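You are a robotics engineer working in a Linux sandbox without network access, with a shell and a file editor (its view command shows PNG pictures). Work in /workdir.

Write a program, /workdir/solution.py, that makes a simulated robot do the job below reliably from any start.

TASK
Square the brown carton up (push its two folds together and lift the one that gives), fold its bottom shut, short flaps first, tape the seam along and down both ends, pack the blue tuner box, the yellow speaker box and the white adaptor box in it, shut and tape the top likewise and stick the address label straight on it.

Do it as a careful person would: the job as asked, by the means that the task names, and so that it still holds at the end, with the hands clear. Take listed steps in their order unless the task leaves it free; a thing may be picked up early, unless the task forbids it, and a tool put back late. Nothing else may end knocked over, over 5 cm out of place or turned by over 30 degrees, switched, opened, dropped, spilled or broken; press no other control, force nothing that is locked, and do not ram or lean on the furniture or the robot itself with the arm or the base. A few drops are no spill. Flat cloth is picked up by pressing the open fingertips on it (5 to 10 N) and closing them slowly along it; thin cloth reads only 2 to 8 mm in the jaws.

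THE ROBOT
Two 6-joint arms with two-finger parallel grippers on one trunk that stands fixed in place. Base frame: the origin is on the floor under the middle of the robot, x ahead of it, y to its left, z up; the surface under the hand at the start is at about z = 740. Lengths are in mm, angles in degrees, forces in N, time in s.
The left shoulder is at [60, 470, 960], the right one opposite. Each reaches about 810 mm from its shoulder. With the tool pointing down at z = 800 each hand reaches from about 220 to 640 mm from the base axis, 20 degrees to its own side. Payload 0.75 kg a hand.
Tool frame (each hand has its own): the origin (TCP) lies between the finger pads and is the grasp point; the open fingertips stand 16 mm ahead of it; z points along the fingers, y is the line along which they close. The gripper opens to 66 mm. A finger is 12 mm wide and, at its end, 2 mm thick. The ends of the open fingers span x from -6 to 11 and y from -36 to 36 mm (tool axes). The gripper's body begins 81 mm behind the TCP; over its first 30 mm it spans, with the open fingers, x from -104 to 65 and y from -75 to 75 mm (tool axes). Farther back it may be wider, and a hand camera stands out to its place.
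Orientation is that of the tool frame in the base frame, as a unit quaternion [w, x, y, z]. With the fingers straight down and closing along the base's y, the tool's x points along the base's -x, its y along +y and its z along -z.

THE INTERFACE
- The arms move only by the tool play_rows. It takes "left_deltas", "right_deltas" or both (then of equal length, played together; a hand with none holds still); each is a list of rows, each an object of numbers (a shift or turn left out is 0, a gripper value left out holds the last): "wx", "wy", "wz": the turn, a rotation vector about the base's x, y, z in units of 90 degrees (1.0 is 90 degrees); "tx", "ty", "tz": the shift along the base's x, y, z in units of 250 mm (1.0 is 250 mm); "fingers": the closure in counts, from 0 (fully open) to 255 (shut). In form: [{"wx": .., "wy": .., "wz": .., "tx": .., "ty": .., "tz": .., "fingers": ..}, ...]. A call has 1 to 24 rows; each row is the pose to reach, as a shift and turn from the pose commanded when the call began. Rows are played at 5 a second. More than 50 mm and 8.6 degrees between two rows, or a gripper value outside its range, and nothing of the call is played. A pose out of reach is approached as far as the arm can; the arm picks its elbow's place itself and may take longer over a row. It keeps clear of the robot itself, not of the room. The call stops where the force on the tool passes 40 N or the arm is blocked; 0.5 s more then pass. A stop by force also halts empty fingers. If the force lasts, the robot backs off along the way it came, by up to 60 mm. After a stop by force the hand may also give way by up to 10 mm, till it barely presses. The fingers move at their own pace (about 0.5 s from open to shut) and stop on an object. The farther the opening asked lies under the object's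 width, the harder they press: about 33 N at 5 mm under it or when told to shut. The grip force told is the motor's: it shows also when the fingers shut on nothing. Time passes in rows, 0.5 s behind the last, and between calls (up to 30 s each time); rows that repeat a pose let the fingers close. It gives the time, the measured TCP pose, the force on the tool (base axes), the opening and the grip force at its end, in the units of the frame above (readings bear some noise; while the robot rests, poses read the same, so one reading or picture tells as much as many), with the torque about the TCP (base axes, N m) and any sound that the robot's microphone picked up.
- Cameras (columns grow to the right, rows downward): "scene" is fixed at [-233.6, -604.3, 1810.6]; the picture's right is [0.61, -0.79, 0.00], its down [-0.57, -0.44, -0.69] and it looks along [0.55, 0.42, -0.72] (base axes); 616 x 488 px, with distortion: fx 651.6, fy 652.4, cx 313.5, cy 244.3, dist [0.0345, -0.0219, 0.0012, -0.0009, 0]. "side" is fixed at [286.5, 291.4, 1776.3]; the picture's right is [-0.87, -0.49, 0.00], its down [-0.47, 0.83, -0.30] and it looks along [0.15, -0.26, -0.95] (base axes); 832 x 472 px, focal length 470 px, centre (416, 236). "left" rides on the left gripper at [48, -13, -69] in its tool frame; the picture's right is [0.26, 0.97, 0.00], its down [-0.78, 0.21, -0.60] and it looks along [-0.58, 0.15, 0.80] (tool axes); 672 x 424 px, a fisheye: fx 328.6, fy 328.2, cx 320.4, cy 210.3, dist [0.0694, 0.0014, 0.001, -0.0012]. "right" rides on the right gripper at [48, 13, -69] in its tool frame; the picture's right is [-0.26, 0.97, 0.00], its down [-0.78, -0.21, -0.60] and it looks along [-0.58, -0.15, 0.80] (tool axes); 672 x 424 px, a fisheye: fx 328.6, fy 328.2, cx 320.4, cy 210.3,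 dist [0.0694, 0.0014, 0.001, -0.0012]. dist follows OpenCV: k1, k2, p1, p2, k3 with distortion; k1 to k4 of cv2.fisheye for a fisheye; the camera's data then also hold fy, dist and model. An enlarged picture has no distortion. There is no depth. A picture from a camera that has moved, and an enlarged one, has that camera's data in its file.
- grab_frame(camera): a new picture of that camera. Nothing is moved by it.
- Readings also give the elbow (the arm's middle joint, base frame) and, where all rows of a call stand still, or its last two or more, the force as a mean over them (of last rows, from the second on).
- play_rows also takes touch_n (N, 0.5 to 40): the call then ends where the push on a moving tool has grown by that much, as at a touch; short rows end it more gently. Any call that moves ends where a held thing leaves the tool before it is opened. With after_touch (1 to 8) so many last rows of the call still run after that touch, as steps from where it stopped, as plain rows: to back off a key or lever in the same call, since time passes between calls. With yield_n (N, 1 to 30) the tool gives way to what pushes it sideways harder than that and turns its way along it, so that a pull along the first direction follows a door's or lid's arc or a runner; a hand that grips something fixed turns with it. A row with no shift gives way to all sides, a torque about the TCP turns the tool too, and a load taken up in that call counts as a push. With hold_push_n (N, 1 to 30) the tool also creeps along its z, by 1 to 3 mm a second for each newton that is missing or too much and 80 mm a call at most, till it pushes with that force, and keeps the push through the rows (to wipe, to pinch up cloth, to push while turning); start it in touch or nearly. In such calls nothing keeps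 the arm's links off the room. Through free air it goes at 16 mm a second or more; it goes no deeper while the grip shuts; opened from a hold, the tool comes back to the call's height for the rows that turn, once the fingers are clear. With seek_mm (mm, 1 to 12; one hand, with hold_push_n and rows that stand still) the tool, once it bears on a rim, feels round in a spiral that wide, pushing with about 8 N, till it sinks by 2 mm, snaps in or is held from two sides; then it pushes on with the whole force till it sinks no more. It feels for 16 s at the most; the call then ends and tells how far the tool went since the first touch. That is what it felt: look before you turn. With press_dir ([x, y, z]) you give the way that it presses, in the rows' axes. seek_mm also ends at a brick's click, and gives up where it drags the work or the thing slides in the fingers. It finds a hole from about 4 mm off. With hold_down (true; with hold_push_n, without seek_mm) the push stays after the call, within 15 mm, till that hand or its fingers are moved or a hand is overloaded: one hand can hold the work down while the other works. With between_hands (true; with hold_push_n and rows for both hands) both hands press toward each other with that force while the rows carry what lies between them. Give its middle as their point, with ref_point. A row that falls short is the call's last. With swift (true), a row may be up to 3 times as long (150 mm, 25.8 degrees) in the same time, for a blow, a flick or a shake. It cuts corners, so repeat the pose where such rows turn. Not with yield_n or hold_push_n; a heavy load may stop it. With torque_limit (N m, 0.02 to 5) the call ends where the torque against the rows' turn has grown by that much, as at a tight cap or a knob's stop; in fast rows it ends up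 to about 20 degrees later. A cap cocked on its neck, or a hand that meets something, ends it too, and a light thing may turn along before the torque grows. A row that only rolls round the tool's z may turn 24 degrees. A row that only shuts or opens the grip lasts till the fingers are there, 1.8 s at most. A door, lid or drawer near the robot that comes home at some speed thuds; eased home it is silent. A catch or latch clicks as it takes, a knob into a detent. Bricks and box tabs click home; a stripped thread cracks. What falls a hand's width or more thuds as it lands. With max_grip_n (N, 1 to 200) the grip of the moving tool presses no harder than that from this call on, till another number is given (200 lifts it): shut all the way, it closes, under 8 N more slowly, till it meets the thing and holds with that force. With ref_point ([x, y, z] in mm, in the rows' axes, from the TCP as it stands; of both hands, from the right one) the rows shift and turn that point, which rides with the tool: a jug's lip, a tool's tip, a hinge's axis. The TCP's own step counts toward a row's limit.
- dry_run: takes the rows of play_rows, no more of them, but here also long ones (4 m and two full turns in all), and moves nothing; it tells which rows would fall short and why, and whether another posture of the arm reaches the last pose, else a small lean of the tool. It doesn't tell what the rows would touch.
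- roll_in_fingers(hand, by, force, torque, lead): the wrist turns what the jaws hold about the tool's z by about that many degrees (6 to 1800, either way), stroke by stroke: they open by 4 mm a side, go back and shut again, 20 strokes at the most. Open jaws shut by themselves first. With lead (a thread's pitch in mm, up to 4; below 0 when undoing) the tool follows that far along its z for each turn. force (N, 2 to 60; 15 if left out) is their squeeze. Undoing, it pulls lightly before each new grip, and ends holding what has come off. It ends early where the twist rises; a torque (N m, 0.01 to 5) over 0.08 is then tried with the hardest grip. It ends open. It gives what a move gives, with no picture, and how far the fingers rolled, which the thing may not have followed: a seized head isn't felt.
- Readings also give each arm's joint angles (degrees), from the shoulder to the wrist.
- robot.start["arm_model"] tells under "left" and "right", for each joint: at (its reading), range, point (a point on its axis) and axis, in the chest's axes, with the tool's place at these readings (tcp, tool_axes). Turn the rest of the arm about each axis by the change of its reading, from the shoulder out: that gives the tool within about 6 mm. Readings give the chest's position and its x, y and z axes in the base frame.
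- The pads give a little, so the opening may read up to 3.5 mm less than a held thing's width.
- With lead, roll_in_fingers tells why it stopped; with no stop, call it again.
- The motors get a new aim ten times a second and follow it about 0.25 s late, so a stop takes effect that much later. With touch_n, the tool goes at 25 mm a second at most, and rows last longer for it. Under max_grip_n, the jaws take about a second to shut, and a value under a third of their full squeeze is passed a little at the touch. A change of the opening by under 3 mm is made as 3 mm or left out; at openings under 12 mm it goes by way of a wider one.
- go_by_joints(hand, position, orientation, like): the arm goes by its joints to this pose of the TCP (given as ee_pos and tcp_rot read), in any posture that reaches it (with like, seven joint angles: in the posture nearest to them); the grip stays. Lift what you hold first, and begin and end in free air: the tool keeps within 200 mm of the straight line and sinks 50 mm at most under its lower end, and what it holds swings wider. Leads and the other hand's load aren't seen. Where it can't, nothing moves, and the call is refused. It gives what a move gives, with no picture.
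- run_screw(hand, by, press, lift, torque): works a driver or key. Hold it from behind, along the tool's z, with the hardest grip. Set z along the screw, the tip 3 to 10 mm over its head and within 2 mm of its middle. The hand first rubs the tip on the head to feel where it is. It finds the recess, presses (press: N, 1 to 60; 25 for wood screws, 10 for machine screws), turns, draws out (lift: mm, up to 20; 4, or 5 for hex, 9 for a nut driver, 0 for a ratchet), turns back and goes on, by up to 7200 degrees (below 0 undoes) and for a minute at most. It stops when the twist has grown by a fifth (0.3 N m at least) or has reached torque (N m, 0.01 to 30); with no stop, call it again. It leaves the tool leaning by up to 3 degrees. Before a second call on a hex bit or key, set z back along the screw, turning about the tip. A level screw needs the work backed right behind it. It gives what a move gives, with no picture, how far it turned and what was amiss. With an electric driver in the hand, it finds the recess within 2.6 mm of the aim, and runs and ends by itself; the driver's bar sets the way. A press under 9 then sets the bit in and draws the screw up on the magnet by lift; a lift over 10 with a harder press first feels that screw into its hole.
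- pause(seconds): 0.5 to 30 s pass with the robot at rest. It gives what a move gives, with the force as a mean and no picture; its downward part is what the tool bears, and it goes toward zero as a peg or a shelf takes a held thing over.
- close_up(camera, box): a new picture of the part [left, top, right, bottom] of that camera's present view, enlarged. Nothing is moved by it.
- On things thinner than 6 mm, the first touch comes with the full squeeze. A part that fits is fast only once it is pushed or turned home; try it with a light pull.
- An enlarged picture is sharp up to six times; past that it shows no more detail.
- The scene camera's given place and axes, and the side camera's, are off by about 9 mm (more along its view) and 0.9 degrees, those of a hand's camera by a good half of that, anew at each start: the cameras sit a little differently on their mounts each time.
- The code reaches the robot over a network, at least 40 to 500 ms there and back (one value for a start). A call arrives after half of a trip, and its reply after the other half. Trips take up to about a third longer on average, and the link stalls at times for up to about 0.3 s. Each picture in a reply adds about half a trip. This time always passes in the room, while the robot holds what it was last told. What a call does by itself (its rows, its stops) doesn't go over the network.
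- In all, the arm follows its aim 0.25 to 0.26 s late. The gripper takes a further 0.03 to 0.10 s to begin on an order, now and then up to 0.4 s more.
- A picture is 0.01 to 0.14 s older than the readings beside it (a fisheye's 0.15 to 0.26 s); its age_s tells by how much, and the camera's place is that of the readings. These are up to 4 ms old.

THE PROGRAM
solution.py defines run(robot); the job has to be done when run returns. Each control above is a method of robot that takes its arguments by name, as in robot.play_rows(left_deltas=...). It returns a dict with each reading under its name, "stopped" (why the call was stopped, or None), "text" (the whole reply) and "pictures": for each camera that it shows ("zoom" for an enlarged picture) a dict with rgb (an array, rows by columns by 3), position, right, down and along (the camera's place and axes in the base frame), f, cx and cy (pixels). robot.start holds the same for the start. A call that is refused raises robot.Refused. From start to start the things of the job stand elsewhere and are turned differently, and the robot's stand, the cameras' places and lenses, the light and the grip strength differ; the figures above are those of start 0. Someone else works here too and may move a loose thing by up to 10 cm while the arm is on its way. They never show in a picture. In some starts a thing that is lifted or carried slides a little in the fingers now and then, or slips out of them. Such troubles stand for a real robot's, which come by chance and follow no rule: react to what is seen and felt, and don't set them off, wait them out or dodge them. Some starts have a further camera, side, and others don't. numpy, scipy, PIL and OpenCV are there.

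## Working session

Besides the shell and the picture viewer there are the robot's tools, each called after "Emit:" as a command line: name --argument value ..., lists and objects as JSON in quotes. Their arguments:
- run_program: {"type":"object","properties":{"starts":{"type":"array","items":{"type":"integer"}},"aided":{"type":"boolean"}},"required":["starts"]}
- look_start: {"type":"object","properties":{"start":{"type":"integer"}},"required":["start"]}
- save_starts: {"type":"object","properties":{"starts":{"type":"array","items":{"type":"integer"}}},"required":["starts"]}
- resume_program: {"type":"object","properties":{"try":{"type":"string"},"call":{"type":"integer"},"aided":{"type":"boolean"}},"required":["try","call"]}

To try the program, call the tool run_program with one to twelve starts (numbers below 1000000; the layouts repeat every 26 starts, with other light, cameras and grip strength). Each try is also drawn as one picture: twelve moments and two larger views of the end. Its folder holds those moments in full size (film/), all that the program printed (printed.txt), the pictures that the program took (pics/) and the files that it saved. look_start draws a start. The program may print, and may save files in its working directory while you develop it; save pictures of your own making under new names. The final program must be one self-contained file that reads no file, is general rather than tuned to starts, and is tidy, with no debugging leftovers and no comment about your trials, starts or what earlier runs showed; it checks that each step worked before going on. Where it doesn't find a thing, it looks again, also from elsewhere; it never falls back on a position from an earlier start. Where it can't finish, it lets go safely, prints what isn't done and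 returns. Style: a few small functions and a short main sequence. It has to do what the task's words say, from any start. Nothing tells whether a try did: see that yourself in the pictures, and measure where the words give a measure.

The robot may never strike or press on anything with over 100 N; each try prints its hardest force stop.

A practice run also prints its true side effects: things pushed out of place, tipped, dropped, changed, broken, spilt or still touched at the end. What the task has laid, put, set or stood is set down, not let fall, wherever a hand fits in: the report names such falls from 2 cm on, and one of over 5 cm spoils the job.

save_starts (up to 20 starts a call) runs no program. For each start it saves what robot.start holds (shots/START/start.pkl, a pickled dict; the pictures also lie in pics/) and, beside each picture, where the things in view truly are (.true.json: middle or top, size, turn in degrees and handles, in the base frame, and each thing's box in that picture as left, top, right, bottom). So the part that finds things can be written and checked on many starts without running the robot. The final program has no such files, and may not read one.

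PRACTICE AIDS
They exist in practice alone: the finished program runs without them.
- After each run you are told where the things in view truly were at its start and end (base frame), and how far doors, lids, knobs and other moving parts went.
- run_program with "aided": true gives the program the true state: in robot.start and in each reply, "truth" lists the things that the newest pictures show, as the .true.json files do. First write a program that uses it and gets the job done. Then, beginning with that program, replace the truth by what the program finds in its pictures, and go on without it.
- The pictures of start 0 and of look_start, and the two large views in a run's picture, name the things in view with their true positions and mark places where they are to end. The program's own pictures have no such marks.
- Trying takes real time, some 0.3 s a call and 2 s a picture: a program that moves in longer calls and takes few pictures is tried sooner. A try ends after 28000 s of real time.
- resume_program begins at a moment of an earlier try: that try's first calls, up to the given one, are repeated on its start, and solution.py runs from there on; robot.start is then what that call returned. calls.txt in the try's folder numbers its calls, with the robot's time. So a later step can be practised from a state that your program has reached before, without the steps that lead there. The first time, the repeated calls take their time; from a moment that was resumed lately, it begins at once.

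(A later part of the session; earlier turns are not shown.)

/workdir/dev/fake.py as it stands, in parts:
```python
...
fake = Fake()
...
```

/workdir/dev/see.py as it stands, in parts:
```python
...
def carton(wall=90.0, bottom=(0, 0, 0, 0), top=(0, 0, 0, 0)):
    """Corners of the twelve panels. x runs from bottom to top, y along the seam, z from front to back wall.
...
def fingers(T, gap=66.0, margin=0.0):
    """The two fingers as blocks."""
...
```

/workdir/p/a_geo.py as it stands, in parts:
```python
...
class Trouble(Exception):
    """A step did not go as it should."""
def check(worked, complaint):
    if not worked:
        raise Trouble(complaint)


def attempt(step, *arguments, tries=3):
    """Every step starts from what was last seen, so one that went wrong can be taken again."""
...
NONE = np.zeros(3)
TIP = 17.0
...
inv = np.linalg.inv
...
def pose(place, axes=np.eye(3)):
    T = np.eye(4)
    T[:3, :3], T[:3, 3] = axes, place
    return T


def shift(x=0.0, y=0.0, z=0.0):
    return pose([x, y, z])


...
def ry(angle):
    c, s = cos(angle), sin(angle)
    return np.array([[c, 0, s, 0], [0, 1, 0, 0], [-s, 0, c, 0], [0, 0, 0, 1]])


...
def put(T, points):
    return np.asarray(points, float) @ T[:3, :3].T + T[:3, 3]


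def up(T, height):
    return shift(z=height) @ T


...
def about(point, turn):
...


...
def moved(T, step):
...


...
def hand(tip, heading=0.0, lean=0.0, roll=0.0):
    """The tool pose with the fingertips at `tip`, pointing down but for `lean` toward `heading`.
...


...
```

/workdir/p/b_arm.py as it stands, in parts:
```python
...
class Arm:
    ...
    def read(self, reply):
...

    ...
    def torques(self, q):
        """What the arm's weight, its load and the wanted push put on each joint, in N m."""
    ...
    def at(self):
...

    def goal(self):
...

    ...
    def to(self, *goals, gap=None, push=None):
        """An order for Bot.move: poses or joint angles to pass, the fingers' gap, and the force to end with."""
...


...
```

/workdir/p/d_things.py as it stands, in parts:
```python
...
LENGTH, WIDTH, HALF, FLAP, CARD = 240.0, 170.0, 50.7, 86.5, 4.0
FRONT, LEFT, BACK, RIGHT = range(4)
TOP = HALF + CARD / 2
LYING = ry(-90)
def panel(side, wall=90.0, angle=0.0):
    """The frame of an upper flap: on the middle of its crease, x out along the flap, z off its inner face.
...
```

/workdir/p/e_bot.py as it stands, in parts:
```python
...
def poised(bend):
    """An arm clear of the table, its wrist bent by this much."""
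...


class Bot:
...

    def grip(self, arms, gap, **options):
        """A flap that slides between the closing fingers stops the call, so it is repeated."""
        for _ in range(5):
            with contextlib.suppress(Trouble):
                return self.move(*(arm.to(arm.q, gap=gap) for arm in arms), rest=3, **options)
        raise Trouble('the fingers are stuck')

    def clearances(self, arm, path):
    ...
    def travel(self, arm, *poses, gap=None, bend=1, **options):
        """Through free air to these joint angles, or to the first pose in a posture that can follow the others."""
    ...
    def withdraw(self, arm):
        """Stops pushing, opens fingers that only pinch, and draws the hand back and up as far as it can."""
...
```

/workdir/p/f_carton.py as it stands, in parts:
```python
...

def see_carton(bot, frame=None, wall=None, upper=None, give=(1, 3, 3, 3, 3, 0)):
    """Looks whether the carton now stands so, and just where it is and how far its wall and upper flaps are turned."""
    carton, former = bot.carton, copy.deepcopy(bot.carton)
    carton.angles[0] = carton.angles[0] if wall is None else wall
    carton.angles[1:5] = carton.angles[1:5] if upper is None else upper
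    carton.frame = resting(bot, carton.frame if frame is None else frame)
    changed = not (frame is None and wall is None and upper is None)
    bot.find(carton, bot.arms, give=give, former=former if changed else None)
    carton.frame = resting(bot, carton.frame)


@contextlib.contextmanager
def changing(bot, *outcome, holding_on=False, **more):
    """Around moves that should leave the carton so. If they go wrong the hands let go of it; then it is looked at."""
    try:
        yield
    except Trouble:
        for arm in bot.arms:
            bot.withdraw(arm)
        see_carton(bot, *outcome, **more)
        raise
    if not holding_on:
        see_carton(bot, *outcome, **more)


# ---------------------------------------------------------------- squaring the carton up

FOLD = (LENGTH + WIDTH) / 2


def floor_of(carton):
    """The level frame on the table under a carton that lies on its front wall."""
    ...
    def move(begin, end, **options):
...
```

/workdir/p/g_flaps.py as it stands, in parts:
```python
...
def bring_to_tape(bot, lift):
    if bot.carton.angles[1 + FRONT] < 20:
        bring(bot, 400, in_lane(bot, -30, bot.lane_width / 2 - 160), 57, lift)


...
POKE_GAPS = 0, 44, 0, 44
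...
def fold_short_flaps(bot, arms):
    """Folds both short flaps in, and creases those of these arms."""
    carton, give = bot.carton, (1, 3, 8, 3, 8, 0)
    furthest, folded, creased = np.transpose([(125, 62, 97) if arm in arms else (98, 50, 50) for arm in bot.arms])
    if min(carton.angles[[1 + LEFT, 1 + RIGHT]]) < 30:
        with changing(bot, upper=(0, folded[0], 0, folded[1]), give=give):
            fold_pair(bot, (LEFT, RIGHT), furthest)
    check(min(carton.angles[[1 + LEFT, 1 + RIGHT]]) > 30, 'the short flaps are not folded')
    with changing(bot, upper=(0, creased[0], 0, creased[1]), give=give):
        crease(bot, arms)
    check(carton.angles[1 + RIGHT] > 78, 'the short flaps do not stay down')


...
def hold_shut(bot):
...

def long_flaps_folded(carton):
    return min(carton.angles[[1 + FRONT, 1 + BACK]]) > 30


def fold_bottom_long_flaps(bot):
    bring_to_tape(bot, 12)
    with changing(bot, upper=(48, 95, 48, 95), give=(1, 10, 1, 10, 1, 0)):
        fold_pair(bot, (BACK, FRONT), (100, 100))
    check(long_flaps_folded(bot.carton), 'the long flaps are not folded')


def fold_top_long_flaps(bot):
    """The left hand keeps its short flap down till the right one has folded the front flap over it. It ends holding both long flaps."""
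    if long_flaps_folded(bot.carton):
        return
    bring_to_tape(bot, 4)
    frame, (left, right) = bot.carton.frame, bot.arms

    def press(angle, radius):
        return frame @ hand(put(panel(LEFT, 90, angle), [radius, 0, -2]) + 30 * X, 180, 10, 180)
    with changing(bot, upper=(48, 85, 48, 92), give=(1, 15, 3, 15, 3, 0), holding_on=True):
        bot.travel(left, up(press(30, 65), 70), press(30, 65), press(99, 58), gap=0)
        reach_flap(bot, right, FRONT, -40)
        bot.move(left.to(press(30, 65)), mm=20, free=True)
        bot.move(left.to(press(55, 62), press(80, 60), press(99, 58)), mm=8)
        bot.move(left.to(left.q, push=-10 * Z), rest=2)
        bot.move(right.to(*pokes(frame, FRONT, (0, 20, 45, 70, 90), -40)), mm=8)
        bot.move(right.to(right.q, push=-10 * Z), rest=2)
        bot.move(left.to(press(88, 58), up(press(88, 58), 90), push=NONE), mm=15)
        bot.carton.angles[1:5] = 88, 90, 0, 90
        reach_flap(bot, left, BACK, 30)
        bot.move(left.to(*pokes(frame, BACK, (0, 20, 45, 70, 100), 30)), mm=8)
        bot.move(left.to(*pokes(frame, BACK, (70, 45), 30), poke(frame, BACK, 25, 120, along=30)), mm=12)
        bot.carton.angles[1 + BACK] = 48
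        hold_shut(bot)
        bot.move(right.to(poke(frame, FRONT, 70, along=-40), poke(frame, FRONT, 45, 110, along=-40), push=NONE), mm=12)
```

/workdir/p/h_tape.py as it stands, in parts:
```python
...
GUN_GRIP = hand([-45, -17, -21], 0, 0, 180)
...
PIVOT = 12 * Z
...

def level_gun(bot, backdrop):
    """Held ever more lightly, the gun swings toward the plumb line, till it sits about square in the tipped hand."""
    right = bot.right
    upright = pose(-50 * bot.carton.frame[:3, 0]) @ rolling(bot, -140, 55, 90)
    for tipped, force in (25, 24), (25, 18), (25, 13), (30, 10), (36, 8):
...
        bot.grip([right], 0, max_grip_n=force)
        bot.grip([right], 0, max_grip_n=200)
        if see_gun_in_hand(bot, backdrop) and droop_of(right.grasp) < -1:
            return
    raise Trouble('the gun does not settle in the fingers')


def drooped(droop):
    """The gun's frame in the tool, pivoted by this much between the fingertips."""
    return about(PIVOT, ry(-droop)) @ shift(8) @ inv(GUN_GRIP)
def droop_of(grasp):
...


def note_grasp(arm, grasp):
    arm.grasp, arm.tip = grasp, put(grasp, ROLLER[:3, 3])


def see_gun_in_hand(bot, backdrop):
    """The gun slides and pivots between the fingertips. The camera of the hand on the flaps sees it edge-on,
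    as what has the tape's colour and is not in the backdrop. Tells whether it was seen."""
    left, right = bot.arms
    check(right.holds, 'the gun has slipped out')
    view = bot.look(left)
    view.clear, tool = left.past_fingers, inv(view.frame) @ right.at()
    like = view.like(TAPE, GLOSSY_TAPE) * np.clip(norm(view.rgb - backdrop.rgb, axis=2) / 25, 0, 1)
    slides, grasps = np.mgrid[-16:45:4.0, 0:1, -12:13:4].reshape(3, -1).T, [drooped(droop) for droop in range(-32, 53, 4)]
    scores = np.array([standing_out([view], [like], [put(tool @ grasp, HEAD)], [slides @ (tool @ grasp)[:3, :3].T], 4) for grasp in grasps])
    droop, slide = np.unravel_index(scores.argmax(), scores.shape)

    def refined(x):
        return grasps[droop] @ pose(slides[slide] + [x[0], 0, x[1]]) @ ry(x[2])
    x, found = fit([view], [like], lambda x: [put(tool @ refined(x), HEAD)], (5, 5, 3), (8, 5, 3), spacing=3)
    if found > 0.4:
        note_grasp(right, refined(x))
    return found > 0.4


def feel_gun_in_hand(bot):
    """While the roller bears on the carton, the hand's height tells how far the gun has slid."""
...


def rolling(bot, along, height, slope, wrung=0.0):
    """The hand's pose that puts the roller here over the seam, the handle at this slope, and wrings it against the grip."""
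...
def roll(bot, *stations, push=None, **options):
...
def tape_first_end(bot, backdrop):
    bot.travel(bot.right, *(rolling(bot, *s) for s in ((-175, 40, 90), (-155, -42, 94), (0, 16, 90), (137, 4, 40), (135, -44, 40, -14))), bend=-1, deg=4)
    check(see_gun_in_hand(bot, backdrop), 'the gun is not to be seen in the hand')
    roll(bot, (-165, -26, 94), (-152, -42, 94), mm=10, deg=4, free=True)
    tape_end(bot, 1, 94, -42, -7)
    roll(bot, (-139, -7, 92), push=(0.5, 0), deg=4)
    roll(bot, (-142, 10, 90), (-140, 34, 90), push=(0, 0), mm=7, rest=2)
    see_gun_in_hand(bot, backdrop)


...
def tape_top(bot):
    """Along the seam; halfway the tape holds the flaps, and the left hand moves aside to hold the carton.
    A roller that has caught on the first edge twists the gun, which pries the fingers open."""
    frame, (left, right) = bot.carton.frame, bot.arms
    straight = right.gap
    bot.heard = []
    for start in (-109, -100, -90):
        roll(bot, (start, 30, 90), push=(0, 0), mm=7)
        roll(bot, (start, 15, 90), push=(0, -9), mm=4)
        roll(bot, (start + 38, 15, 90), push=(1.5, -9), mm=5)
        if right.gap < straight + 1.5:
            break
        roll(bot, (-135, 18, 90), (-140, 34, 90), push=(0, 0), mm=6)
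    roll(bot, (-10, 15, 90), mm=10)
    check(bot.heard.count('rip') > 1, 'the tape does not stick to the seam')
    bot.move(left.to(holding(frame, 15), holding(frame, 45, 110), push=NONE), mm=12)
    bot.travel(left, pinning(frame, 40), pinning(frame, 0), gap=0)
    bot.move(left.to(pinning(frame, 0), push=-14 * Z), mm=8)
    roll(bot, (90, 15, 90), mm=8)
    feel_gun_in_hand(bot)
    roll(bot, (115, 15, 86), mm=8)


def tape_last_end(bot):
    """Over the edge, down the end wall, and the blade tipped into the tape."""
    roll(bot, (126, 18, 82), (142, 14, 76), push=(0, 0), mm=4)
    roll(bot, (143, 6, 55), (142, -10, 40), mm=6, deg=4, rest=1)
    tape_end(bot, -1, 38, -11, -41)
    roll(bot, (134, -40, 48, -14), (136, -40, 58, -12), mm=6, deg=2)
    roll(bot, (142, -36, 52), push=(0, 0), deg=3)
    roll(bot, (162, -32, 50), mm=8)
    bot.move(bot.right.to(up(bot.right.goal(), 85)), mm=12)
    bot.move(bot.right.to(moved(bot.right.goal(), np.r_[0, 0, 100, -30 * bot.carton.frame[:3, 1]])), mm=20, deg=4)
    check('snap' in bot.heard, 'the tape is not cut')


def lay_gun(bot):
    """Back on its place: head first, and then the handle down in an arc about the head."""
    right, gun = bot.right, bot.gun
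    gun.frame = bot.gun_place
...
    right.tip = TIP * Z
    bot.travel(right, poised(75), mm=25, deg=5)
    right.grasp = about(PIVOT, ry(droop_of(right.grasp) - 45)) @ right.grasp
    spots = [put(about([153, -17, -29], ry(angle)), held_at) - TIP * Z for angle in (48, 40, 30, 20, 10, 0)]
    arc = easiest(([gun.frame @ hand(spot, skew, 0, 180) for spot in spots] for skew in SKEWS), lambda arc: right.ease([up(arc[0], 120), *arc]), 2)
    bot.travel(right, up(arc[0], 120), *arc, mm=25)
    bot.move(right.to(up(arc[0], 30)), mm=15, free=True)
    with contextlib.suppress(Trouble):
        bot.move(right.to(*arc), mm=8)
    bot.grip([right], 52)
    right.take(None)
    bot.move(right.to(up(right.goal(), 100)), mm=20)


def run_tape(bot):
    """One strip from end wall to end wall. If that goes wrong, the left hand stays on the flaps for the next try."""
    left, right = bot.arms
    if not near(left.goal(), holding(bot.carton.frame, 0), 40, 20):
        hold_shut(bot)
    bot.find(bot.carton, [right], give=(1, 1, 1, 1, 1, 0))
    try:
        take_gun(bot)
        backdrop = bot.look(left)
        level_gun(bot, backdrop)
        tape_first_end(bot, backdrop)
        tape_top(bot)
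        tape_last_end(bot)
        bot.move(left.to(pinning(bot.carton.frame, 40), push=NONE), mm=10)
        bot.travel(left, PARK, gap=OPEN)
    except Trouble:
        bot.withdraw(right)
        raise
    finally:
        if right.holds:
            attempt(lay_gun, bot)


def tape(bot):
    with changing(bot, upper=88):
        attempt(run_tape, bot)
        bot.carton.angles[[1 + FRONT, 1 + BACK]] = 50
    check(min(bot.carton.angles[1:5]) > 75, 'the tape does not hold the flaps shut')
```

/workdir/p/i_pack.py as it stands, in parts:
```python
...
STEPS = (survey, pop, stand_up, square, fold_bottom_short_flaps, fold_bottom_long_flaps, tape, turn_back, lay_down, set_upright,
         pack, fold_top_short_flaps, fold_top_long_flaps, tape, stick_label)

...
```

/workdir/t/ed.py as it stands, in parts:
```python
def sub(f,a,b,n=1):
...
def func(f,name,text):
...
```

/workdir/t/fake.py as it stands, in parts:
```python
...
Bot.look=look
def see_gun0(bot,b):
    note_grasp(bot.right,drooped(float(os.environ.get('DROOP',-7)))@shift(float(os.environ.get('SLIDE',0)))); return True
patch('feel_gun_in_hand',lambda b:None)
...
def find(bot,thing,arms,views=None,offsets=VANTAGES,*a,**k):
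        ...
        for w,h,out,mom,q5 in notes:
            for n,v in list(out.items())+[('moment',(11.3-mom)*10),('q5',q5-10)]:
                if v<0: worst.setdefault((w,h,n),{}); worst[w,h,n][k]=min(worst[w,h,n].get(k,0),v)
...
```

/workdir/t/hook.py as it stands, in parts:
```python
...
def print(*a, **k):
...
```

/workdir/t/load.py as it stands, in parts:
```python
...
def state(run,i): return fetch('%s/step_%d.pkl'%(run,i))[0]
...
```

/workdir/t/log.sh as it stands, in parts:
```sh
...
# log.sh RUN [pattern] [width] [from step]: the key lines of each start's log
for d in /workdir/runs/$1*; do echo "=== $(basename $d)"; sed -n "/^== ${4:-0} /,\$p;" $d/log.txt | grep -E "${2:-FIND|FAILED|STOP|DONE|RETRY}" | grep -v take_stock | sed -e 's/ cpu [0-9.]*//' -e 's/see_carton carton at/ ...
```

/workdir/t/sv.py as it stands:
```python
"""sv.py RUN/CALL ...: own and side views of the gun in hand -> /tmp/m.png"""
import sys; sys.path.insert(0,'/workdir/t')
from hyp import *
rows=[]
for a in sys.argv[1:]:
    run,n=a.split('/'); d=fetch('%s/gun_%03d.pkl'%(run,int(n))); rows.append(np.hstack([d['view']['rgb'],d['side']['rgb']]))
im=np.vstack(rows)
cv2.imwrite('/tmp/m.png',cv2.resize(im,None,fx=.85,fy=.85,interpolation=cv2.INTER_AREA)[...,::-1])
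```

```bash
cd /workdir && sed -n '/^== 11/,/^GUN/p' runs/071_start28/log.txt | grep -v "/travel" | sed -e 's/ q\[[^]]*\]//' -e 's/ rot \[[^]]*\] res [0-9]*//' -e 's/fold_top_//g' -e 's/ cpu [0-9.]*//'| cut -c1-200 | tail -42; cat runs/071_start28/steps.txt | cut -d' ' -f1,2 | tr '\n' ';'; ls runs/071_start28/*.jpg | tail -4
```

```text
  #475 t1097 bring/carry r tip[335 -70 924] e[-17 16 20][2 2 -2] gap11.3  
  #476 t1098 carry/grip r tip[352 -86 907] e[-1 2 4][0 0 0] gap46.4  
  #477 t1100 bring/carry r tip[353 -86 948] e[0 1 3][0 0 0] gap46.0  
FIND #481 carry/see_carton carton at [394 -12 793] yaw 29.1 moved [-6 3 0][0 0 -28] [92 1 50 1 98 90] found 0.81 0.82 | true-est [0 -4 2] wall [88] b:- 90 90 94 t:-0 47 2 92
  #483 t1114 bring/carry r tip[317 -53 905] e[-1 1 2][0 0 0] gap46.0  
  #484 t1116 pinch_flaps/grip r tip[317 -53 904] e[-1 1 1][0 0 0] gap2.7  
  #485 t1119 bring/carry r tip[342 -77 917] e[-10 10 10][1 1 -1] gap5.5  
  #486 t1120 bring/carry r tip[351 -88 902] e[-1 0 -1][0 0 1] gap2.7  
  #487 t1122 carry/grip r tip[351 -88 902] e[-1 0 -1][0 0 1] gap46.4  
  #488 t1124 bring/carry r tip[353 -87 947] e[0 0 2][0 0 0] gap46.4  
FIND #492 carry/see_carton carton at [393 -12 793] yaw 59.1 moved [-7 2 0][0 0 2] [92 1 50 1 98 90] found 0.91 0.25 | true-est [1 -4 0] wall [88] b:90 90 90 - t:-0 47 0 92
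  #496 t1144 long_flaps/reach_flap r tip[373 -126 910] e[1 0 1][0 0 0] gap0.0  
  #497 t1146 long_flaps l tip[330 61 894] e[-1 0 -3][0 0 0] gap0.0  
  #498 t1149 long_flaps l tip[357 45 835] e[4 -2 2][-1 0 1] gap0.0  
  #499 t1150 long_flaps l tip[354 48 824] e[0 2 -8][0 0 0] gap0.0 P[0 0 -10]  
  #500 t1154 long_flaps r tip[417 -61 844] e[4 -5 -1][0 0 0] gap0.0  
  #501 t1155 long_flaps r tip[414 -61 836] e[0 -5 -9][-1 1 0] gap0.0 P[0 0 -10]  
  #502 t1158 long_flaps l tip[355 46 930] e[2 -1 -3][0 0 1] gap0.0  
  #504 t1162 long_flaps/reach_flap l tip[425 93 916] e[1 -4 7][-1 -1 0] gap0.0  
  #505 t1167 long_flaps l tip[391 21 867] e[9 -6 32][-3 -2 1] gap0.0  
  #506 t1170 long_flaps l tip[388 38 949] e[1 1 -4][0 0 0] gap0.0  
  #509 t1180 long_flaps/hold_shut l tip[331 24 848] e[0 -1 2][-1 0 0] gap65.9  
  #510 t1181 long_flaps/hold_shut l tip[330 26 842] e[-1 1 -4][0 0 0] gap65.9 P[0 0 -12]  
  #511 t1184 long_flaps r tip[423 -44 924] e[1 -2 2][0 0 0] gap0.0  
PEEK #512  true-est [35 24 0] wall [88] b:90 90 90 94 t:-2 102 5 92
== 13 tape from call 513 t 1185
FIND #518 tape/run_tape carton at [410 42 793] yaw 87.5 moved [16 54 0][0 0 28] [93 88 88 88 88 90] found 0.11 0.54 0.54 0.73 | true-est [2 -5 0] wall [88] b:90 90 90 94 t:-3 104 1 92
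FIND #520 run_tape/take_gun tape gun at [484 -394 777] yaw -16.8 moved [7 -1 0][0 0 -1] [] found 0.77 | 
FIND #523 take_gun/confirm tape gun at [484 -396 777] yaw -16.8 moved [0 -2 0][0 0 0] [] found 0.79 | true-est [-1 -2 0] yaw -0.2 tilt 0
  #524 t1213 run_tape/take_gun r tip[436 -399 801] e[0 -1 0][0 0 0] gap51.9  
  #525 t1215 run_tape/take_gun r tip[436 -398 755] e[0 -1 -1][0 0 0] gap51.9  
  #526 t1216 take_gun/grip r tip[435 -398 754] e[0 -1 -2][0 0 0] gap21.8  
  #527 t1218 run_tape/take_gun r tip[435 -398 784] e[0 0 -2][0 0 0] gap21.8  
  #528 t1223 run_tape/take_gun r tip[436 -400 1055] e[1 -2 -1][0 0 0] gap21.8  
  #529 t1227 run_tape/take_gun r tip[370 -413 1058] e[1 0 -1][0 0 0] gap21.8  
  #530 t1231 run_tape/take_gun r tip[314 -425 1040] e[1 0 -1][0 0 0] gap21.8  
  #532 t1236 take_gun/bend_over r tip[471 -398 1241] e[-1 -1 -2][0 0 0] gap21.8  
  #533 t1237 take_gun/bend_over r tip[470 -398 1271] e[-1 0 -3][0 1 0] gap21.8  
  #534 t1239 take_gun/bend_over r tip[458 -398 1322] e[-1 2 -1][0 0 0] gap21.8  
  #538 t1248 level_gun/grip r tip[583 9 1090] e[0 2 -4][0 0 0] gap21.8  
  #539 t1250 level_gun/grip r tip[583 9 1090] e[0 2 -4][0 0 0] gap21.8  
GUN #542 run_tape/level_gun tcp in gun [-48.1 -19.8 -10.3] droop 20.5 twist -1.2 roller [180.4  28.4  53.5] (est [164.3  35.   78.6])
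1 22;2 76;3 93;4 129;5 176;6 204;7 307;8 321;9 344;10 370;11 444;12 469;13 513;runs/071_start28/peek_443.jpg
runs/071_start28/peek_468.jpg
runs/071_start28/peek_512.jpg
runs/071_start28/peek_613.jpg
```

```bash
cd /workdir && python3 - <<'E'
import sys,re; sys.path.insert(0,'/workdir/t')
from load import *
bot=state('071_start36',6); a=bot.right; a.load=.37
for q in ([86,37,82,35,-41,-99],[86,34,82,38,-40,-74],[86,29,74,52,-31,-90],[84,36,61,22,-47,-72],[79,36,65,21,-46,-66],[29,64,36,-52,-68,64],[29,65,22,-58,-56,78]):
    print(q,round(sum(a.torques(np.array(q,float))[:2])[1],2))
E
grep -E "tape_first_end/(roll|travel)|tape_end/roll" runs/071_start36/log.txt | head -8 | cut -c1-120; python3 t/sv.py 071_start43/207 071_start43/487; python3 - <<'E'
import cv2; im=cv2.imread('/tmp/m.png'); h=im.shape[0]//2; cv2.imwrite('/tmp/m.png',cv2.resize(cv2.hconcat([im[140:h,720:950],im[h+140:2*h,720:950]]),None,fx=2,fy=2))
E
```

```text
[86, 37, 82, 35, -41, -99] 12.24
[86, 34, 82, 38, -40, -74] 12.07
[86, 29, 74, 52, -31, -90] 11.95
[84, 36, 61, 22, -47, -72] 12.46
[79, 36, 65, 21, -46, -66] 12.5
[29, 64, 36, -52, -68, 64] 13.72
[29, 65, 22, -58, -56, 78] 13.95
  #205 t460 tape_first_end/travel r tip[590 -59 1160] e[2 -1 0][0 0 0] gap21.8 q[30 26 80 -46 -37 45]  
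  #209 t464 tape_first_end/roll r tip[581 -51 1079] e[0 0 1][0 0 0] gap21.8 q[31 31 88 -34 -46 34]  
  #210 t465 tape_end/roll r tip[574 -48 1078] e[0 -1 1][0 0 0] gap21.8 q[32 30 89 -32 -46 32]  
  #211 t466 tape_end/roll r tip[567 -43 1078] e[-1 -1 1][0 -1 0] gap21.8 q[33 30 90 -31 -46 33] P[-3 2 0] rip 
  #212 t468 tape_end/roll r tip[565 -42 1080] e[-2 0 2][-1 -2 -1] gap24.3 q[33 30 91 -31 -46 43] P[-5 3 0] rip 
  #213 t470 tape_end/roll r tip[566 -41 1110] e[-2 1 -2][-2 -2 -1] gap25.6 q[33 27 88 -34 -41 51] P[-5 3 0] rip 
  #214 t472 tape_first_end/roll r tip[562 -37 1114] e[-3 3 0][0 0 0] gap21.8 q[34 27 88 -34 -41 34] P[0 0 0]  
  #215 t475 tape_first_end/roll r tip[560 -38 1156] e[0 -1 0][0 0 0] gap21.8 q[34 23 85 -39 -36 37]  
```

View /tmp/m.png

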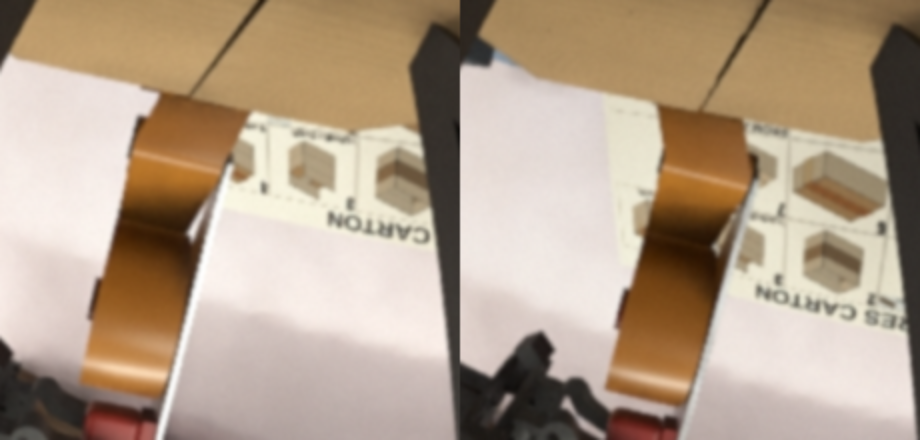

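```bash
cd /workdir && sed -n '/^== 1 /,/^== 2/p' runs/071_start28/log.txt | grep -B9 -A5 "STOP" | sed -e 's/ q\[[^]]*\]//' | cut -c1-130; sed -n '/^== 4 /,/^== 5/p' runs/071_start28/log.txt | grep -E "crease|FIND|RETRY" | sed -e 's/ q\[[^]]*\]//' -e 's/ rot \[[^]]*\] res [0-9]*//' -e 's/fold_//g' -e 's/ cpu [0-9.]*//'| cut -c1-150 | head -26
```

```text
  #36 t100 pop/drag_flat l tip[506 203 789] e[1 2 0][0 0 0] gap0.0  
  #36 t100 pop/drag_flat r tip[448 -103 793] e[-2 2 -1][0 0 0] gap0.0  
  #37 t103 see_carton/travel l tip[389 209 1043] e[1 -2 1][0 0 0] gap65.9  
  #38 t106 see_carton/travel r tip[384 -118 1042] e[1 0 0][0 0 0] gap65.9  
FIND #40 drag_flat/see_carton carton at [481 44 747] yaw -10.4 moved [4 1 0][0 0 0] [2 0 0 0 0 0] found 0.97 0.97 cpu 1.2 | true-e
  #41 t112 press_folds/travel l tip[487 269 780] e[-2 0 -1][0 0 0] gap0.0  
  #42 t115 press_folds/travel r tip[413 -147 790] e[0 0 -2][0 0 0] gap30.0  
  #43 t118 pop/press_folds l tip[485 271 746] e[-4 3 5][0 1 0] gap0.0 P[0 0 -7]  
  #43 t118 pop/press_folds r tip[411 -151 748] e[-2 -4 -4][0 1 0] gap30.0 P[0 0 -9]  
  #44 t119 pop/press_folds l tip[486 268 747] e[-1 9 6][0 1 0] gap0.4 P[-2 -10 -7]  STOP stopped in row 5 (left hand): the force o
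  #44 t119 pop/press_folds r tip[409 -143 746] e[-6 -6 -6][0 1 0] gap30.0 P[2 10 -10]  STOP stopped in row 5 (left hand): the forc
  #45 t121 pop/withdraw l tip[486 269 747] e[1 1 0][0 0 0] gap0.0  
  #46 t122 pop/withdraw l tip[491 278 778] e[4 1 7][0 -1 0] gap0.0  
  #47 t124 pop/withdraw l tip[493 278 829] e[5 1 8][0 -1 1] gap0.0  
  #48 t126 pop/withdraw l tip[494 277 879] e[6 1 8][0 -1 0] gap0.0  
  #49 t127 pop/withdraw r tip[410 -142 748] e[1 0 2][0 0 0] gap39.8  
FIND #139 short_flaps/see_carton carton at [404 1 877] yaw 0.9 moved [1 1 0][0 0 0] [89 -1 60 2 70 0] found 0.80 0.61 | true-est [0 -5 -1] wall [88] b
  #140 t351 crease/travel l tip[408 123 1028] e[-1 0 -1][0 0 0] gap65.5  
  #141 t354 crease/travel r tip[412 -121 1029] e[0 0 0][0 0 0] gap65.9  
  #142 t356 short_flaps/crease l tip[408 122 967] e[-1 0 -2][0 0 0] gap65.5  
  #142 t356 short_flaps/crease r tip[412 -121 969] e[0 0 0][0 0 0] gap65.9  
  #143 t358 short_flaps/crease l tip[409 120 902] e[0 -3 8][-1 -1 0] gap65.5  
  #143 t358 short_flaps/crease r tip[413 -119 900] e[0 3 6][1 0 0] gap65.9  
  #144 t360 crease/grip l tip[406 117 897] e[-3 -5 3][-1 0 0] gap27.3  
  #144 t360 crease/grip r tip[410 -114 896] e[-3 7 3][1 0 0] gap27.7  
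  #145 t362 crease/grip l tip[408 119 896] e[-1 -3 2][0 -1 0] gap12.5  STOP stopped in row 2 (right hand): the held thing left the tool; the commanded
  #145 t362 crease/grip r tip[411 -117 895] e[-1 5 2][1 0 0] gap12.5  STOP stopped in row 2 (right hand): the held thing left the tool; the commanded 
  #146 t363 crease/grip l tip[410 119 899] e[2 0 2][0 0 0] gap11.3  STOP stopped in row 3 (left hand): the held thing left the tool; the commanded pos
  #146 t363 crease/grip r tip[413 -117 897] e[1 -1 1][0 0 0] gap12.1  STOP stopped in row 3 (left hand): the held thing left the tool; the commanded p
  #147 t365 crease/grip l tip[411 118 901] e[1 -1 2][0 0 0] gap9.4  STOP stopped in row 3 (right hand): the held thing left the tool; the commanded po
  #147 t365 crease/grip r tip[415 -118 898] e[2 -1 1][0 0 0] gap13.3  STOP stopped in row 3 (right hand): the held thing left the tool; the commanded 
  #148 t367 crease/grip l tip[412 119 901] e[1 1 0][0 0 0] gap9.4  STOP stopped in row 1 (right hand): the held thing left the tool; the commanded pos
  #148 t367 crease/grip r tip[415 -118 898] e[0 0 0][0 0 0] gap13.3  STOP stopped in row 1 (right hand): the held thing left the tool; the commanded p
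  #149 t369 crease/grip l tip[412 117 901] e[0 -2 1][0 0 0] gap11.3  STOP stopped in row 1 (right hand): the held thing left the tool; the commanded p
  #149 t369 crease/grip r tip[416 -119 898] e[1 -1 0][0 0 0] gap13.7  STOP stopped in row 1 (right hand): the held thing left the tool; the commanded 
FIND #161 short_flaps/see_carton carton at [410 -6 877] yaw 1.1 moved [6 -7 0][0 0 0] [88 -1 96 2 102 0] found 0.79 0.71 | true-est [-1 -6 -1] wall [8
RETRY bottom_short_flaps again: the fingers are stuck
  #162 t393 crease/travel l tip[413 117 1029] e[-1 1 0][0 0 0] gap65.9  
  #163 t396 crease/travel r tip[419 -128 1029] e[1 0 0][0 0 0] gap65.9  
  #164 t398 short_flaps/crease l tip[414 115 969] e[0 0 0][0 0 0] gap65.9  
  #164 t398 short_flaps/crease r tip[416 -129 964] e[-3 -1 -5][0 0 0] gap65.9  
  #165 t400 short_flaps/crease l tip[413 115 898] e[-1 0 4][0 0 0] gap65.9  
```

```bash
cd /workdir && grep -E "tape_end|tape_top/roll|first_end/roll|RETRY" runs/071_start45/log.txt | head -50 | sed -e 's/ q\[[^]]*\]//' -e 's/ t[0-9]* / /' -e 's/tape_//' -e 's/\/roll r tip//' | cut -c1-80 | awk 'NR<=26 || NR>=44'; grep "FIND.*run_tape carton" runs/071_start45/log.txt | cut -c1-170
```

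```text
  #214 first_end[579 -70 1077] e[-1 0 0][0 0 0] gap21.6  
  #215 end[574 -65 1077] e[1 1 0][0 0 0] gap21.6  
  #216 end[568 -63 1077] e[2 -1 0][-1 -1 -1] gap21.8 P[-3 2 0] rip 
  #217 end[567 -63 1078] e[1 -2 1][-1 -2 -1] gap24.1 P[-5 3 0]  
  #218 end[567 -63 1109] e[1 -1 -3][-2 -2 -1] gap25.5 P[-5 3 0]  
  #219 end[572 -66 1078] e[-1 0 1][0 0 0] gap21.6  
  #220 end[567 -62 1078] e[1 -1 1][0 -1 0] gap21.8 P[-3 2 0]  
  #221 end[566 -62 1080] e[0 -1 2][-1 -2 -1] gap25.5 P[-5 3 0]  
  #222 end[567 -61 1108] e[1 0 -3][-2 -2 -1] gap26.9 P[-5 3 0]  
  #223 end[579 -55 1076] e[-1 0 -1][0 0 0] gap21.6  
  #224 end[573 -51 1075] e[0 -1 -2][-1 -1 -1] gap21.8 P[-3 2 0]  
  #225 end[573 -52 1078] e[0 -2 1][-1 -2 -1] gap25.5 P[-5 3 0]  
  #226 end[574 -51 1109] e[1 -1 -3][-2 -2 -1] gap26.9 P[-5 3 0]  
  #227 end[565 -76 1077] e[0 0 0][0 0 0] gap21.8  
  #228 end[560 -74 1077] e[1 -1 0][0 -1 -1] gap21.8 P[-3 2 0]  
  #229 end[559 -73 1078] e[-1 -1 1][-1 -2 -1] gap25.5 P[-5 3 0]  
  #230 end[560 -72 1110] e[0 0 -2][-2 -2 -1] gap26.9 P[-5 3 0]  
  #231 first_end[553 -66 1113] e[-3 4 0][0 0 0] gap21.8 P[0 0 0]  
  #232 first_end[551 -65 1155] e[0 1 -1][0 0 0] gap21.6  
  #236 top[525 -53 1170] e[1 0 -1][0 0 0] gap21.6  
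  #237 top[522 -53 1156] e[-1 0 0][0 -1 0] gap21.6 P[0 0 -9]  
  #238 top[490 -30 1155] e[-2 1 0][0 0 0] gap21.6 P[-1 1 -9]  
  #239 top[438 3 1156] e[-3 1 1][0 0 0] gap21.6 P[-1 1 -9] snap 
RETRY run_tape again: the tape does not stick to the seam
  #310 first_end[577 -69 1080] e[-1 1 1][0 0 0] gap21.6  
  #311 end[572 -65 1079] e[0 0 0][0 0 0] gap21.6  
  #332 top[525 -52 1171] e[2 0 -1][0 0 0] gap21.6  
  #333 top[522 -51 1157] e[-1 0 0][0 0 0] gap21.6 P[0 0 -9] rip 
  #334 top[490 -29 1157] e[-2 1 0][0 0 0] gap21.6 P[-1 1 -9] rip 
  #335 top[439 5 1158] e[-2 1 0][0 0 0] gap21.6 P[-1 1 -9] rip 
  #340 top[356 60 1158] e[-2 0 1][1 0 0] gap21.6 P[-1 1 -9] rip,rip 
  #341 top[322 83 1159] e[-2 1 -3][0 1 0] gap21.6 P[-1 1 -9] rip 
  #345 end[162 192 1078] e[1 0 -1][0 1 0] gap21.6  
FIND #162 tape/run_tape carton at [401 23 877] yaw 56.1 moved [0 1 0][0 0 0] [88 88 88 88 88 0] found 0.99 cpu 0.5 | true-est [-1 1 0] rot [-0.3 -0.3  0.1] res 1 wall [88
FIND #258 tape/run_tape carton at [401 25 877] yaw 56.0 moved [7 13 0][0 0 0] [88 88 88 88 88 0] found 0.94 cpu 0.5 | true-est [-1 1 -1] rot [0.  0.  0.6] res 1 wall [88]
FIND #578 tape/run_tape carton at [404 23 793] yaw 57.4 moved [3 4 0][0 0 2] [93 88 88 88 88 90] found 0.95 cpu 0.5 | true-est [-1 1 0] rot [-0.  -0.   0.4] res 1 wall [8
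```

```bash
cd /workdir && sed -n '/#310 /,/#328 /p' runs/071_start45/log.txt | awk '{printf "%s ", ($NF ~ /rip|snap/) ? $NF : "-"}'; echo; cat > /tmp/e.py <<'E'
import sys; sys.path.insert(0,'/workdir/t')
from ed import *
func('h','level_gun','''
def level_gun(bot, backdrop):
    """Held lightly, the gun keeps near the plumb line; the hand is tipped round it till the gun sits about square in it."""
    right, tipped = bot.right, 5
    upright = pose(-50 * bot.carton.frame[:3, 0]) @ rolling(bot, -140, 55, 90)
    bot.travel(right, upright @ about(PIVOT, ry(-tipped)), bend=-1, deg=4)
    for force in (12, 12, 12, 12, 11, 10, 9, 8, 8):
        bot.move(right.to(upright @ about(PIVOT, ry(-tipped))), deg=2, rest=4, max_grip_n=force)
        droop = droop_of(right.grasp) if see_gun_in_hand(bot, backdrop) else 5
        if -12 < droop < -2:
            break
        tipped = np.clip(tipped + min(droop + 8, 20), -30, 45)
    bot.grip([right], 0, max_grip_n=200)
    check(-17 < droop < -1, 'the gun does not settle in the fingers')
''')
func('h','drooped','''
def drooped(droop, slide=6.0):
    """The gun's frame in the tool, pivoted and slid by this much between the fingertips."""
    return about(PIVOT, ry(-droop)) @ shift(slide) @ inv(GUN_GRIP)
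''')
sub('h','''def note_grasp(arm, grasp):''','''def slide_of(grasp):
    return GUN_GRIP[0, 3] - put(inv(grasp), PIVOT)[0]


def note_grasp(arm, grasp):''')
sub('h','def see_gun_in_hand(bot, backdrop):','def see_gun_in_hand(bot, backdrop, slid=28):')
sub('h','''    slides, grasps = np.mgrid[-16:45:4.0, 0:1, -12:13:4].reshape(3, -1).T, [drooped(droop) for droop in range(-32, 53, 4)]
''','''    grasps = [drooped(droop, slide_of(right.grasp)) for droop in range(-32, 53, 4)]
    slides = np.mgrid[-slid:slid + 1:4.0, 0:1, -12:13:4].reshape(3, -1).T
''')
sub('h','(5, 5, 3), (8, 5, 3), spacing=3)','(0.1 + slid / 6, 5, 3), (8, 5, 3), spacing=3)')
func('h','tape_end','''
def unwring(bot, *station):
    """Each wringing leaves the gun a little farther out of the fingers."""
    roll(bot, station, push=(0, 0), mm=6, deg=4)
    note_grasp(bot.right, bot.right.grasp @ shift(6.5))


def tape_end(bot, way, slope, first, last):
    """Rolls along an end wall, pressing this way, till the tape is heard to run: harder and to either side if need be."""
    frame, along = bot.carton.frame, -136 * way
    bot.heard = []
    for aside, harder in ((-4, 0), (-4, 4), (-15, 4), (8, 4)):
        bot.carton.frame = frame @ shift(aside)
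        roll(bot, (along - 8 * way, first, slope), push=(0, 0), mm=6, deg=4)
        roll(bot, (along, first, slope, 3 * way), push=(3.5 * way, 0), mm=3, deg=2)
        roll(bot, (along, first, slope, (14 + harder) * way), push=(5.5 * way, 0), deg=2.5, rest=1)
        roll(bot, (along, last, slope, (18 + harder) * way), push=(6 * way, 0), mm=5, rest=1)
        bot.carton.frame = frame
        if bot.heard.count('rip') > 1:
            return
        unwring(bot, along - 6 * way, last, slope)
    raise Trouble('the tape does not stick to the end wall')
''')
sub('h','''    roll(bot, (-139, -7, 92), push=(0.5, 0), deg=4)
    roll(bot, (-142, 10, 90), (-140, 34, 90), push=(0, 0), mm=7, rest=2)
    see_gun_in_hand(bot, backdrop)
''','''    unwring(bot, -139, -7, 92)
    roll(bot, (-142, 10, 90), (-140, 40, 90), mm=7, rest=2)
    see_gun_in_hand(bot, backdrop, slid=0)
''')
sub('h','''        roll(bot, (start, 30, 90), push=(0, 0), mm=7)
        roll(bot, (start, 15, 90), push=(0, -9), mm=4)
        roll(bot, (start + 38, 15, 90), push=(1.5, -9), mm=5)
''','''        roll(bot, (start, 36, 90), push=(0, 0), mm=7)
        roll(bot, (start, 12, 90), push=(0, -9), mm=4, rest=1)
        feel_gun_in_hand(bot)
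        roll(bot, (start, 14, 90), (start + 38, 14, 90), push=(1.5, -9), mm=5)
''')
sub('h',"(-140, 34, 90), push=(0, 0), mm=6)","(-140, 40, 90), push=(0, 0), mm=6)")
sub('h',"roll(bot, (-10, 15, 90), mm=10)","roll(bot, (-10, 14, 90), mm=10)")
sub('h',"roll(bot, (90, 15, 90), mm=8)","roll(bot, (90, 14, 90), mm=8)")
sub('h',"roll(bot, (115, 15, 86), mm=8)","roll(bot, (115, 14, 86), mm=8)")
sub('h','''    roll(bot, (162, -32, 50), mm=8)
    bot.move(bot.right.to(up(bot.right.goal(), 85)), mm=12)
    bot.move(bot.right.to(moved(bot.right.goal(), np.r_[0, 0, 100, -30 * bot.carton.frame[:3, 1]])), mm=20, deg=4)
''','''    roll(bot, (158, -32, 50), (156, 50, 60), (60, 125, 85), mm=10, deg=4)
''')
sub('h','''    held_at = [put(inv(right.grasp), PIVOT)[0], *GUN_GRIP[1:3, 3]]
    right.tip = TIP * Z
    bot.travel(right, poised(75), mm=25, deg=5)
    right.grasp = about(PIVOT, ry(droop_of(right.grasp) - 45)) @ right.grasp
''','''    held_at = GUN_GRIP[:3, 3] - slide_of(right.grasp) * X
    right.tip = TIP * Z
    bot.travel(right, poised(75), mm=25, deg=5, max_grip_n=200)
    right.grasp = drooped(45, slide_of(right.grasp))
''')
func('e','grip','''
    def grip(self, arms, gap, **options):
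        """A flap that slides between the closing fingers stops the call, so it is repeated."""
        for _ in range(4):
            with contextlib.suppress(Trouble):
                return self.move(*(arm.to(arm.q, gap=gap) for arm in arms), rest=3, **options)
''')
sub('g',"bot.lane_width / 2 - 160), 57, lift)","bot.lane_width / 2 - 150), 57, lift)")
E
python3 /tmp/e.py; grep -n "former" p/*.py | cut -c1-150
```

```text
- - rip - - - - - - - - - - - - - - - - 
p/d_things.py:76:def likeliest(thing, former, views, give):
p/d_things.py:77:    """Searches ever wider. A place far off, or the thing's former state, has to fit the pictures clearly better."""
p/d_things.py:80:        for guess, doubt in ((thing, 0), (former, 0.04)) if former else ((thing, 0),):
p/e_bot.py:157:    def find(self, thing, arms, views=None, offsets=VANTAGES, give=(), enough=0.6, former=None):
p/e_bot.py:163:            found, frame, angles = likeliest(guess, former, views, give)
p/f_carton.py:58:    carton, former = bot.carton, copy.deepcopy(bot.carton)
p/f_carton.py:63:    bot.find(carton, bot.arms, give=give, former=former if changed else None)
```

```bash
cd /workdir && cat > /tmp/e.py <<'E'
import sys; sys.path.insert(0,'/workdir/t')
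from ed import *
sub('f','def see_carton(bot, frame=None, wall=None, upper=None, give=(1, 3, 3, 3, 3, 0)):','def see_carton(bot, frame=None, wall=None, upper=None, give=(1, 3, 3, 3, 3, 0), arms=None):')
sub('f','bot.find(carton, bot.arms, give=give,','bot.find(carton, arms or bot.arms, give=give,')
s=open('/workdir/p/f_carton.py').read()
a=s.index('@contextlib.contextmanager'); b=s.index('# ---------------------------------------------------------------- squaring')
open('/workdir/p/f_carton.py','w').write(s[:a]+'''@contextlib.contextmanager
def changing(bot, *outcome, holding_on=False, **more):
    """Around moves that should leave the carton so. If they go wrong the hands let go of it; then it is looked at."""
    angles = bot.carton.angles.copy()

    def see():
        bot.carton.angles = angles
        see_carton(bot, *outcome, **more)
    try:
        yield
    except Trouble:
        for arm in bot.arms:
            bot.withdraw(arm)
        see()
        raise
    if not holding_on:
        see()


'''+s[b:])
func('g','poke','''
def poke(frame, side, angle, radius=65, off=2.0):
    """The fingers on the outside of an upper flap that stands at this angle. A short flap is pushed
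    with the edge of one pad, as its friction keeps the open tube from folding flat again."""
    spot = put(panel(side, 90, angle), [radius, 0, -off])
    if side % 2:
        way = side - 2
        return frame @ hand(spot, 90 * way, np.interp(angle, (90, 125), (38, 25)), 90 * way) @ shift(y=way * POKE_GAPS[side] / 2)
    return frame @ hand(spot, 40 if side == FRONT else 230, 40, 180)
''')
func('g','pokes','''
def pokes(frame, side, angles):
    return [poke(frame, side, angle, np.interp(angle, (45, 90), (68, 60))) for angle in angles]
''')
func('g','reach_flap','''
def reach_flap(bot, arm, side):
    frame = bot.carton.frame
    bot.travel(arm, poke(frame, side, 0, 125, 28), *pokes(frame, side, (0, 45, 100)), gap=POKE_GAPS[side])
    bot.move(arm.to(poke(frame, side, 0, 68, 22)), free=True)
''')
func('g','long_flaps_folded','''
def see_shut(bot):
    """The right hand looks at the carton that the left one holds."""
    bot.carton.angles[LONG] = 0
    see_carton(bot, upper=88, give=(1, 1, 1, 1, 1, 0), arms=[bot.right])
    check(min(bot.carton.angles[LONG]) > 75, 'the long flaps are not shut')
''')
sub('g',"check(long_flaps_folded(bot.carton), ","check(min(bot.carton.angles[LONG]) > 30, ")
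sub('g',"carton.angles[[1 + LEFT, 1 + RIGHT]]","carton.angles[SHORT]",2)
sub('d',"TOP = HALF","LONG, SHORT = [1 + FRONT, 1 + BACK], [1 + LEFT, 1 + RIGHT]\nTOP = HALF")
func('g','fold_top_long_flaps','''
def fold_top_long_flaps(bot):
    """The left hand keeps its short flap down till the right one has folded the front flap over it. It ends holding both long flaps."""
    bring_to_tape(bot, 4)
    frame, (left, right) = bot.carton.frame, bot.arms

    def press(angle, radius):
        return frame @ hand(put(panel(LEFT, 90, angle), [radius, 0, -2]) + 30 * X, 180, 10, 180)
    with changing(bot, upper=(48, 85, 48, 92), give=(1, 15, 3, 15, 3, 0), holding_on=True):
        bot.travel(left, up(press(30, 65), 70), press(30, 65), press(99, 58), gap=0)
        reach_flap(bot, right, FRONT)
        bot.move(left.to(press(30, 65)), mm=20, free=True)
        bot.move(left.to(press(55, 62), press(80, 60), press(99, 58)), mm=8)
        bot.move(left.to(left.q, push=-18 * Z), rest=2)
        bot.move(right.to(*pokes(frame, FRONT, (0, 20, 45, 70, 90))), mm=8)
        bot.move(right.to(right.q, push=-18 * Z), rest=2)
        bot.move(left.to(press(88, 58), up(press(88, 58), 90), push=NONE), mm=15)
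        bot.carton.angles[1:5] = 88, 90, 0, 90
        reach_flap(bot, left, BACK)
        bot.move(left.to(*pokes(frame, BACK, (0, 20, 45, 70, 100))), mm=8)
        bot.move(left.to(*pokes(frame, BACK, (70, 45)), poke(frame, BACK, 25, 120)), mm=12)
        bot.carton.angles[1 + BACK] = 48
        hold_shut(bot)
        bot.move(right.to(poke(frame, FRONT, 70), poke(frame, FRONT, 45, 110), push=NONE), mm=12)
        see_shut(bot)
''')
sub('h',"    bot.find(bot.carton, [right], give=(1, 1, 1, 1, 1, 0))\n","    see_shut(bot)\n")
func('h','tape','''
def tape(bot):
    bot.carton.angles[LONG] = 48
    with changing(bot, upper=88):
        attempt(run_tape, bot)
    check(min(bot.carton.angles[1:5]) > 75, 'the tape does not hold the flaps shut')
''')
sub('t/fake.py',"def see_gun0(bot,b):","def see_gun0(bot,b,**k):")
sub('t/fake.py',"drooped(float(os.environ.get('DROOP',-7)))@shift(float(os.environ.get('SLIDE',0)))","drooped(float(os.environ.get('DROOP',-7)),float(os.environ.get('SLIDE',6))+6.5*bool(k))")
sub('t/fake.py',"('moment',(11.3-mom)*10)","('moment',(12-mom)*10)")
E
python3 /tmp/e.py; python3 t/fake.py > /tmp/f.txt; grep -E "FAIL|moment|level_gun|top_long|last_end" /tmp/f.txt | cut -c1-170
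```

```text
tape/run_tape/tape_last_end/roll                             r carton               worst -40 (8) in 26
tape/run_tape/tape_last_end/tape_end/roll                    r carton               worst -22 (6) in 26
fold_top_long_flaps                                          r carton               worst -21 (6) in 26
fold_top_long_flaps                                          l carton               worst -22 (17) in 26
tape/run_tape/tape_last_end/roll                             r moment               worst -0 (10) in {10: 0}
tape/run_tape/tape_last_end/tape_end/roll                    r moment               worst -1 (10) in {10: -1}
```

```bash
cd /workdir && python3 - <<'E'
import re,glob,numpy as np
for f in sorted(glob.glob('runs/0[67]*/log.txt')):
    if int(f[5:8])<61: continue
    for l in open(f):
        m=re.match(r'FIND #(\d+) (\S+) (.*?) at \[(.*?)\] yaw \S+ moved \[(.*?)\]\[(.*?)\]',l)
        if m and 'take_stock' not in l:
            d=np.array(m[5].split(),float); r=np.array(m[6].split(),float)
            if np.hypot(*d[:2])>30 or abs(r[2])>12: print(f[5:16],m[1],m[2][-28:],m[3][:10],m[5],'|',m[6])
E
```

```text
061_start0/ 241 turn_back/see_carton carton 85 2 0 | 0 0 12
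061_start10 241 turn_back/see_carton carton -98 -21 0 | 0 0 18
061_start18 239 turn_back/see_carton carton -81 -11 0 | 0 0 15
063_start3/ 263 tape/see_carton carton -89 114 0 | 0 0 28
063_start9/ 259 tape/see_carton carton -74 95 0 | 0 0 6
063_start9/ 282 turn_back/see_carton carton -79 -3 0 | 0 0 0
068_start28 367 pack/pack_box blue tuner -1 30 0 | 0 0 -2
068_start30 376 pack/pack_box white adap 32 -2 0 | 0 0 6
068_start31 285 run_tape/take_gun tape gun 69 1 0 | 0 0 0
068_start31 371 run_tape/take_gun tape gun 56 -228 0 | 0 0 0
068_start32 326 take_box/confirm blue tuner -4 36 0 | 0 0 2
068_start32 336 pack/pack_box blue tuner 4 -36 0 | 0 0 -2
071_start28 481 carry/see_carton carton -6 3 0 | 0 0 -28
071_start28 518 tape/run_tape carton 16 54 0 | 0 0 28
071_start43 350 take_box/confirm yellow spe -33 -1 0 | 0 0 0
071_start43 352 take_box/confirm yellow spe 33 0 0 | 0 0 0
```

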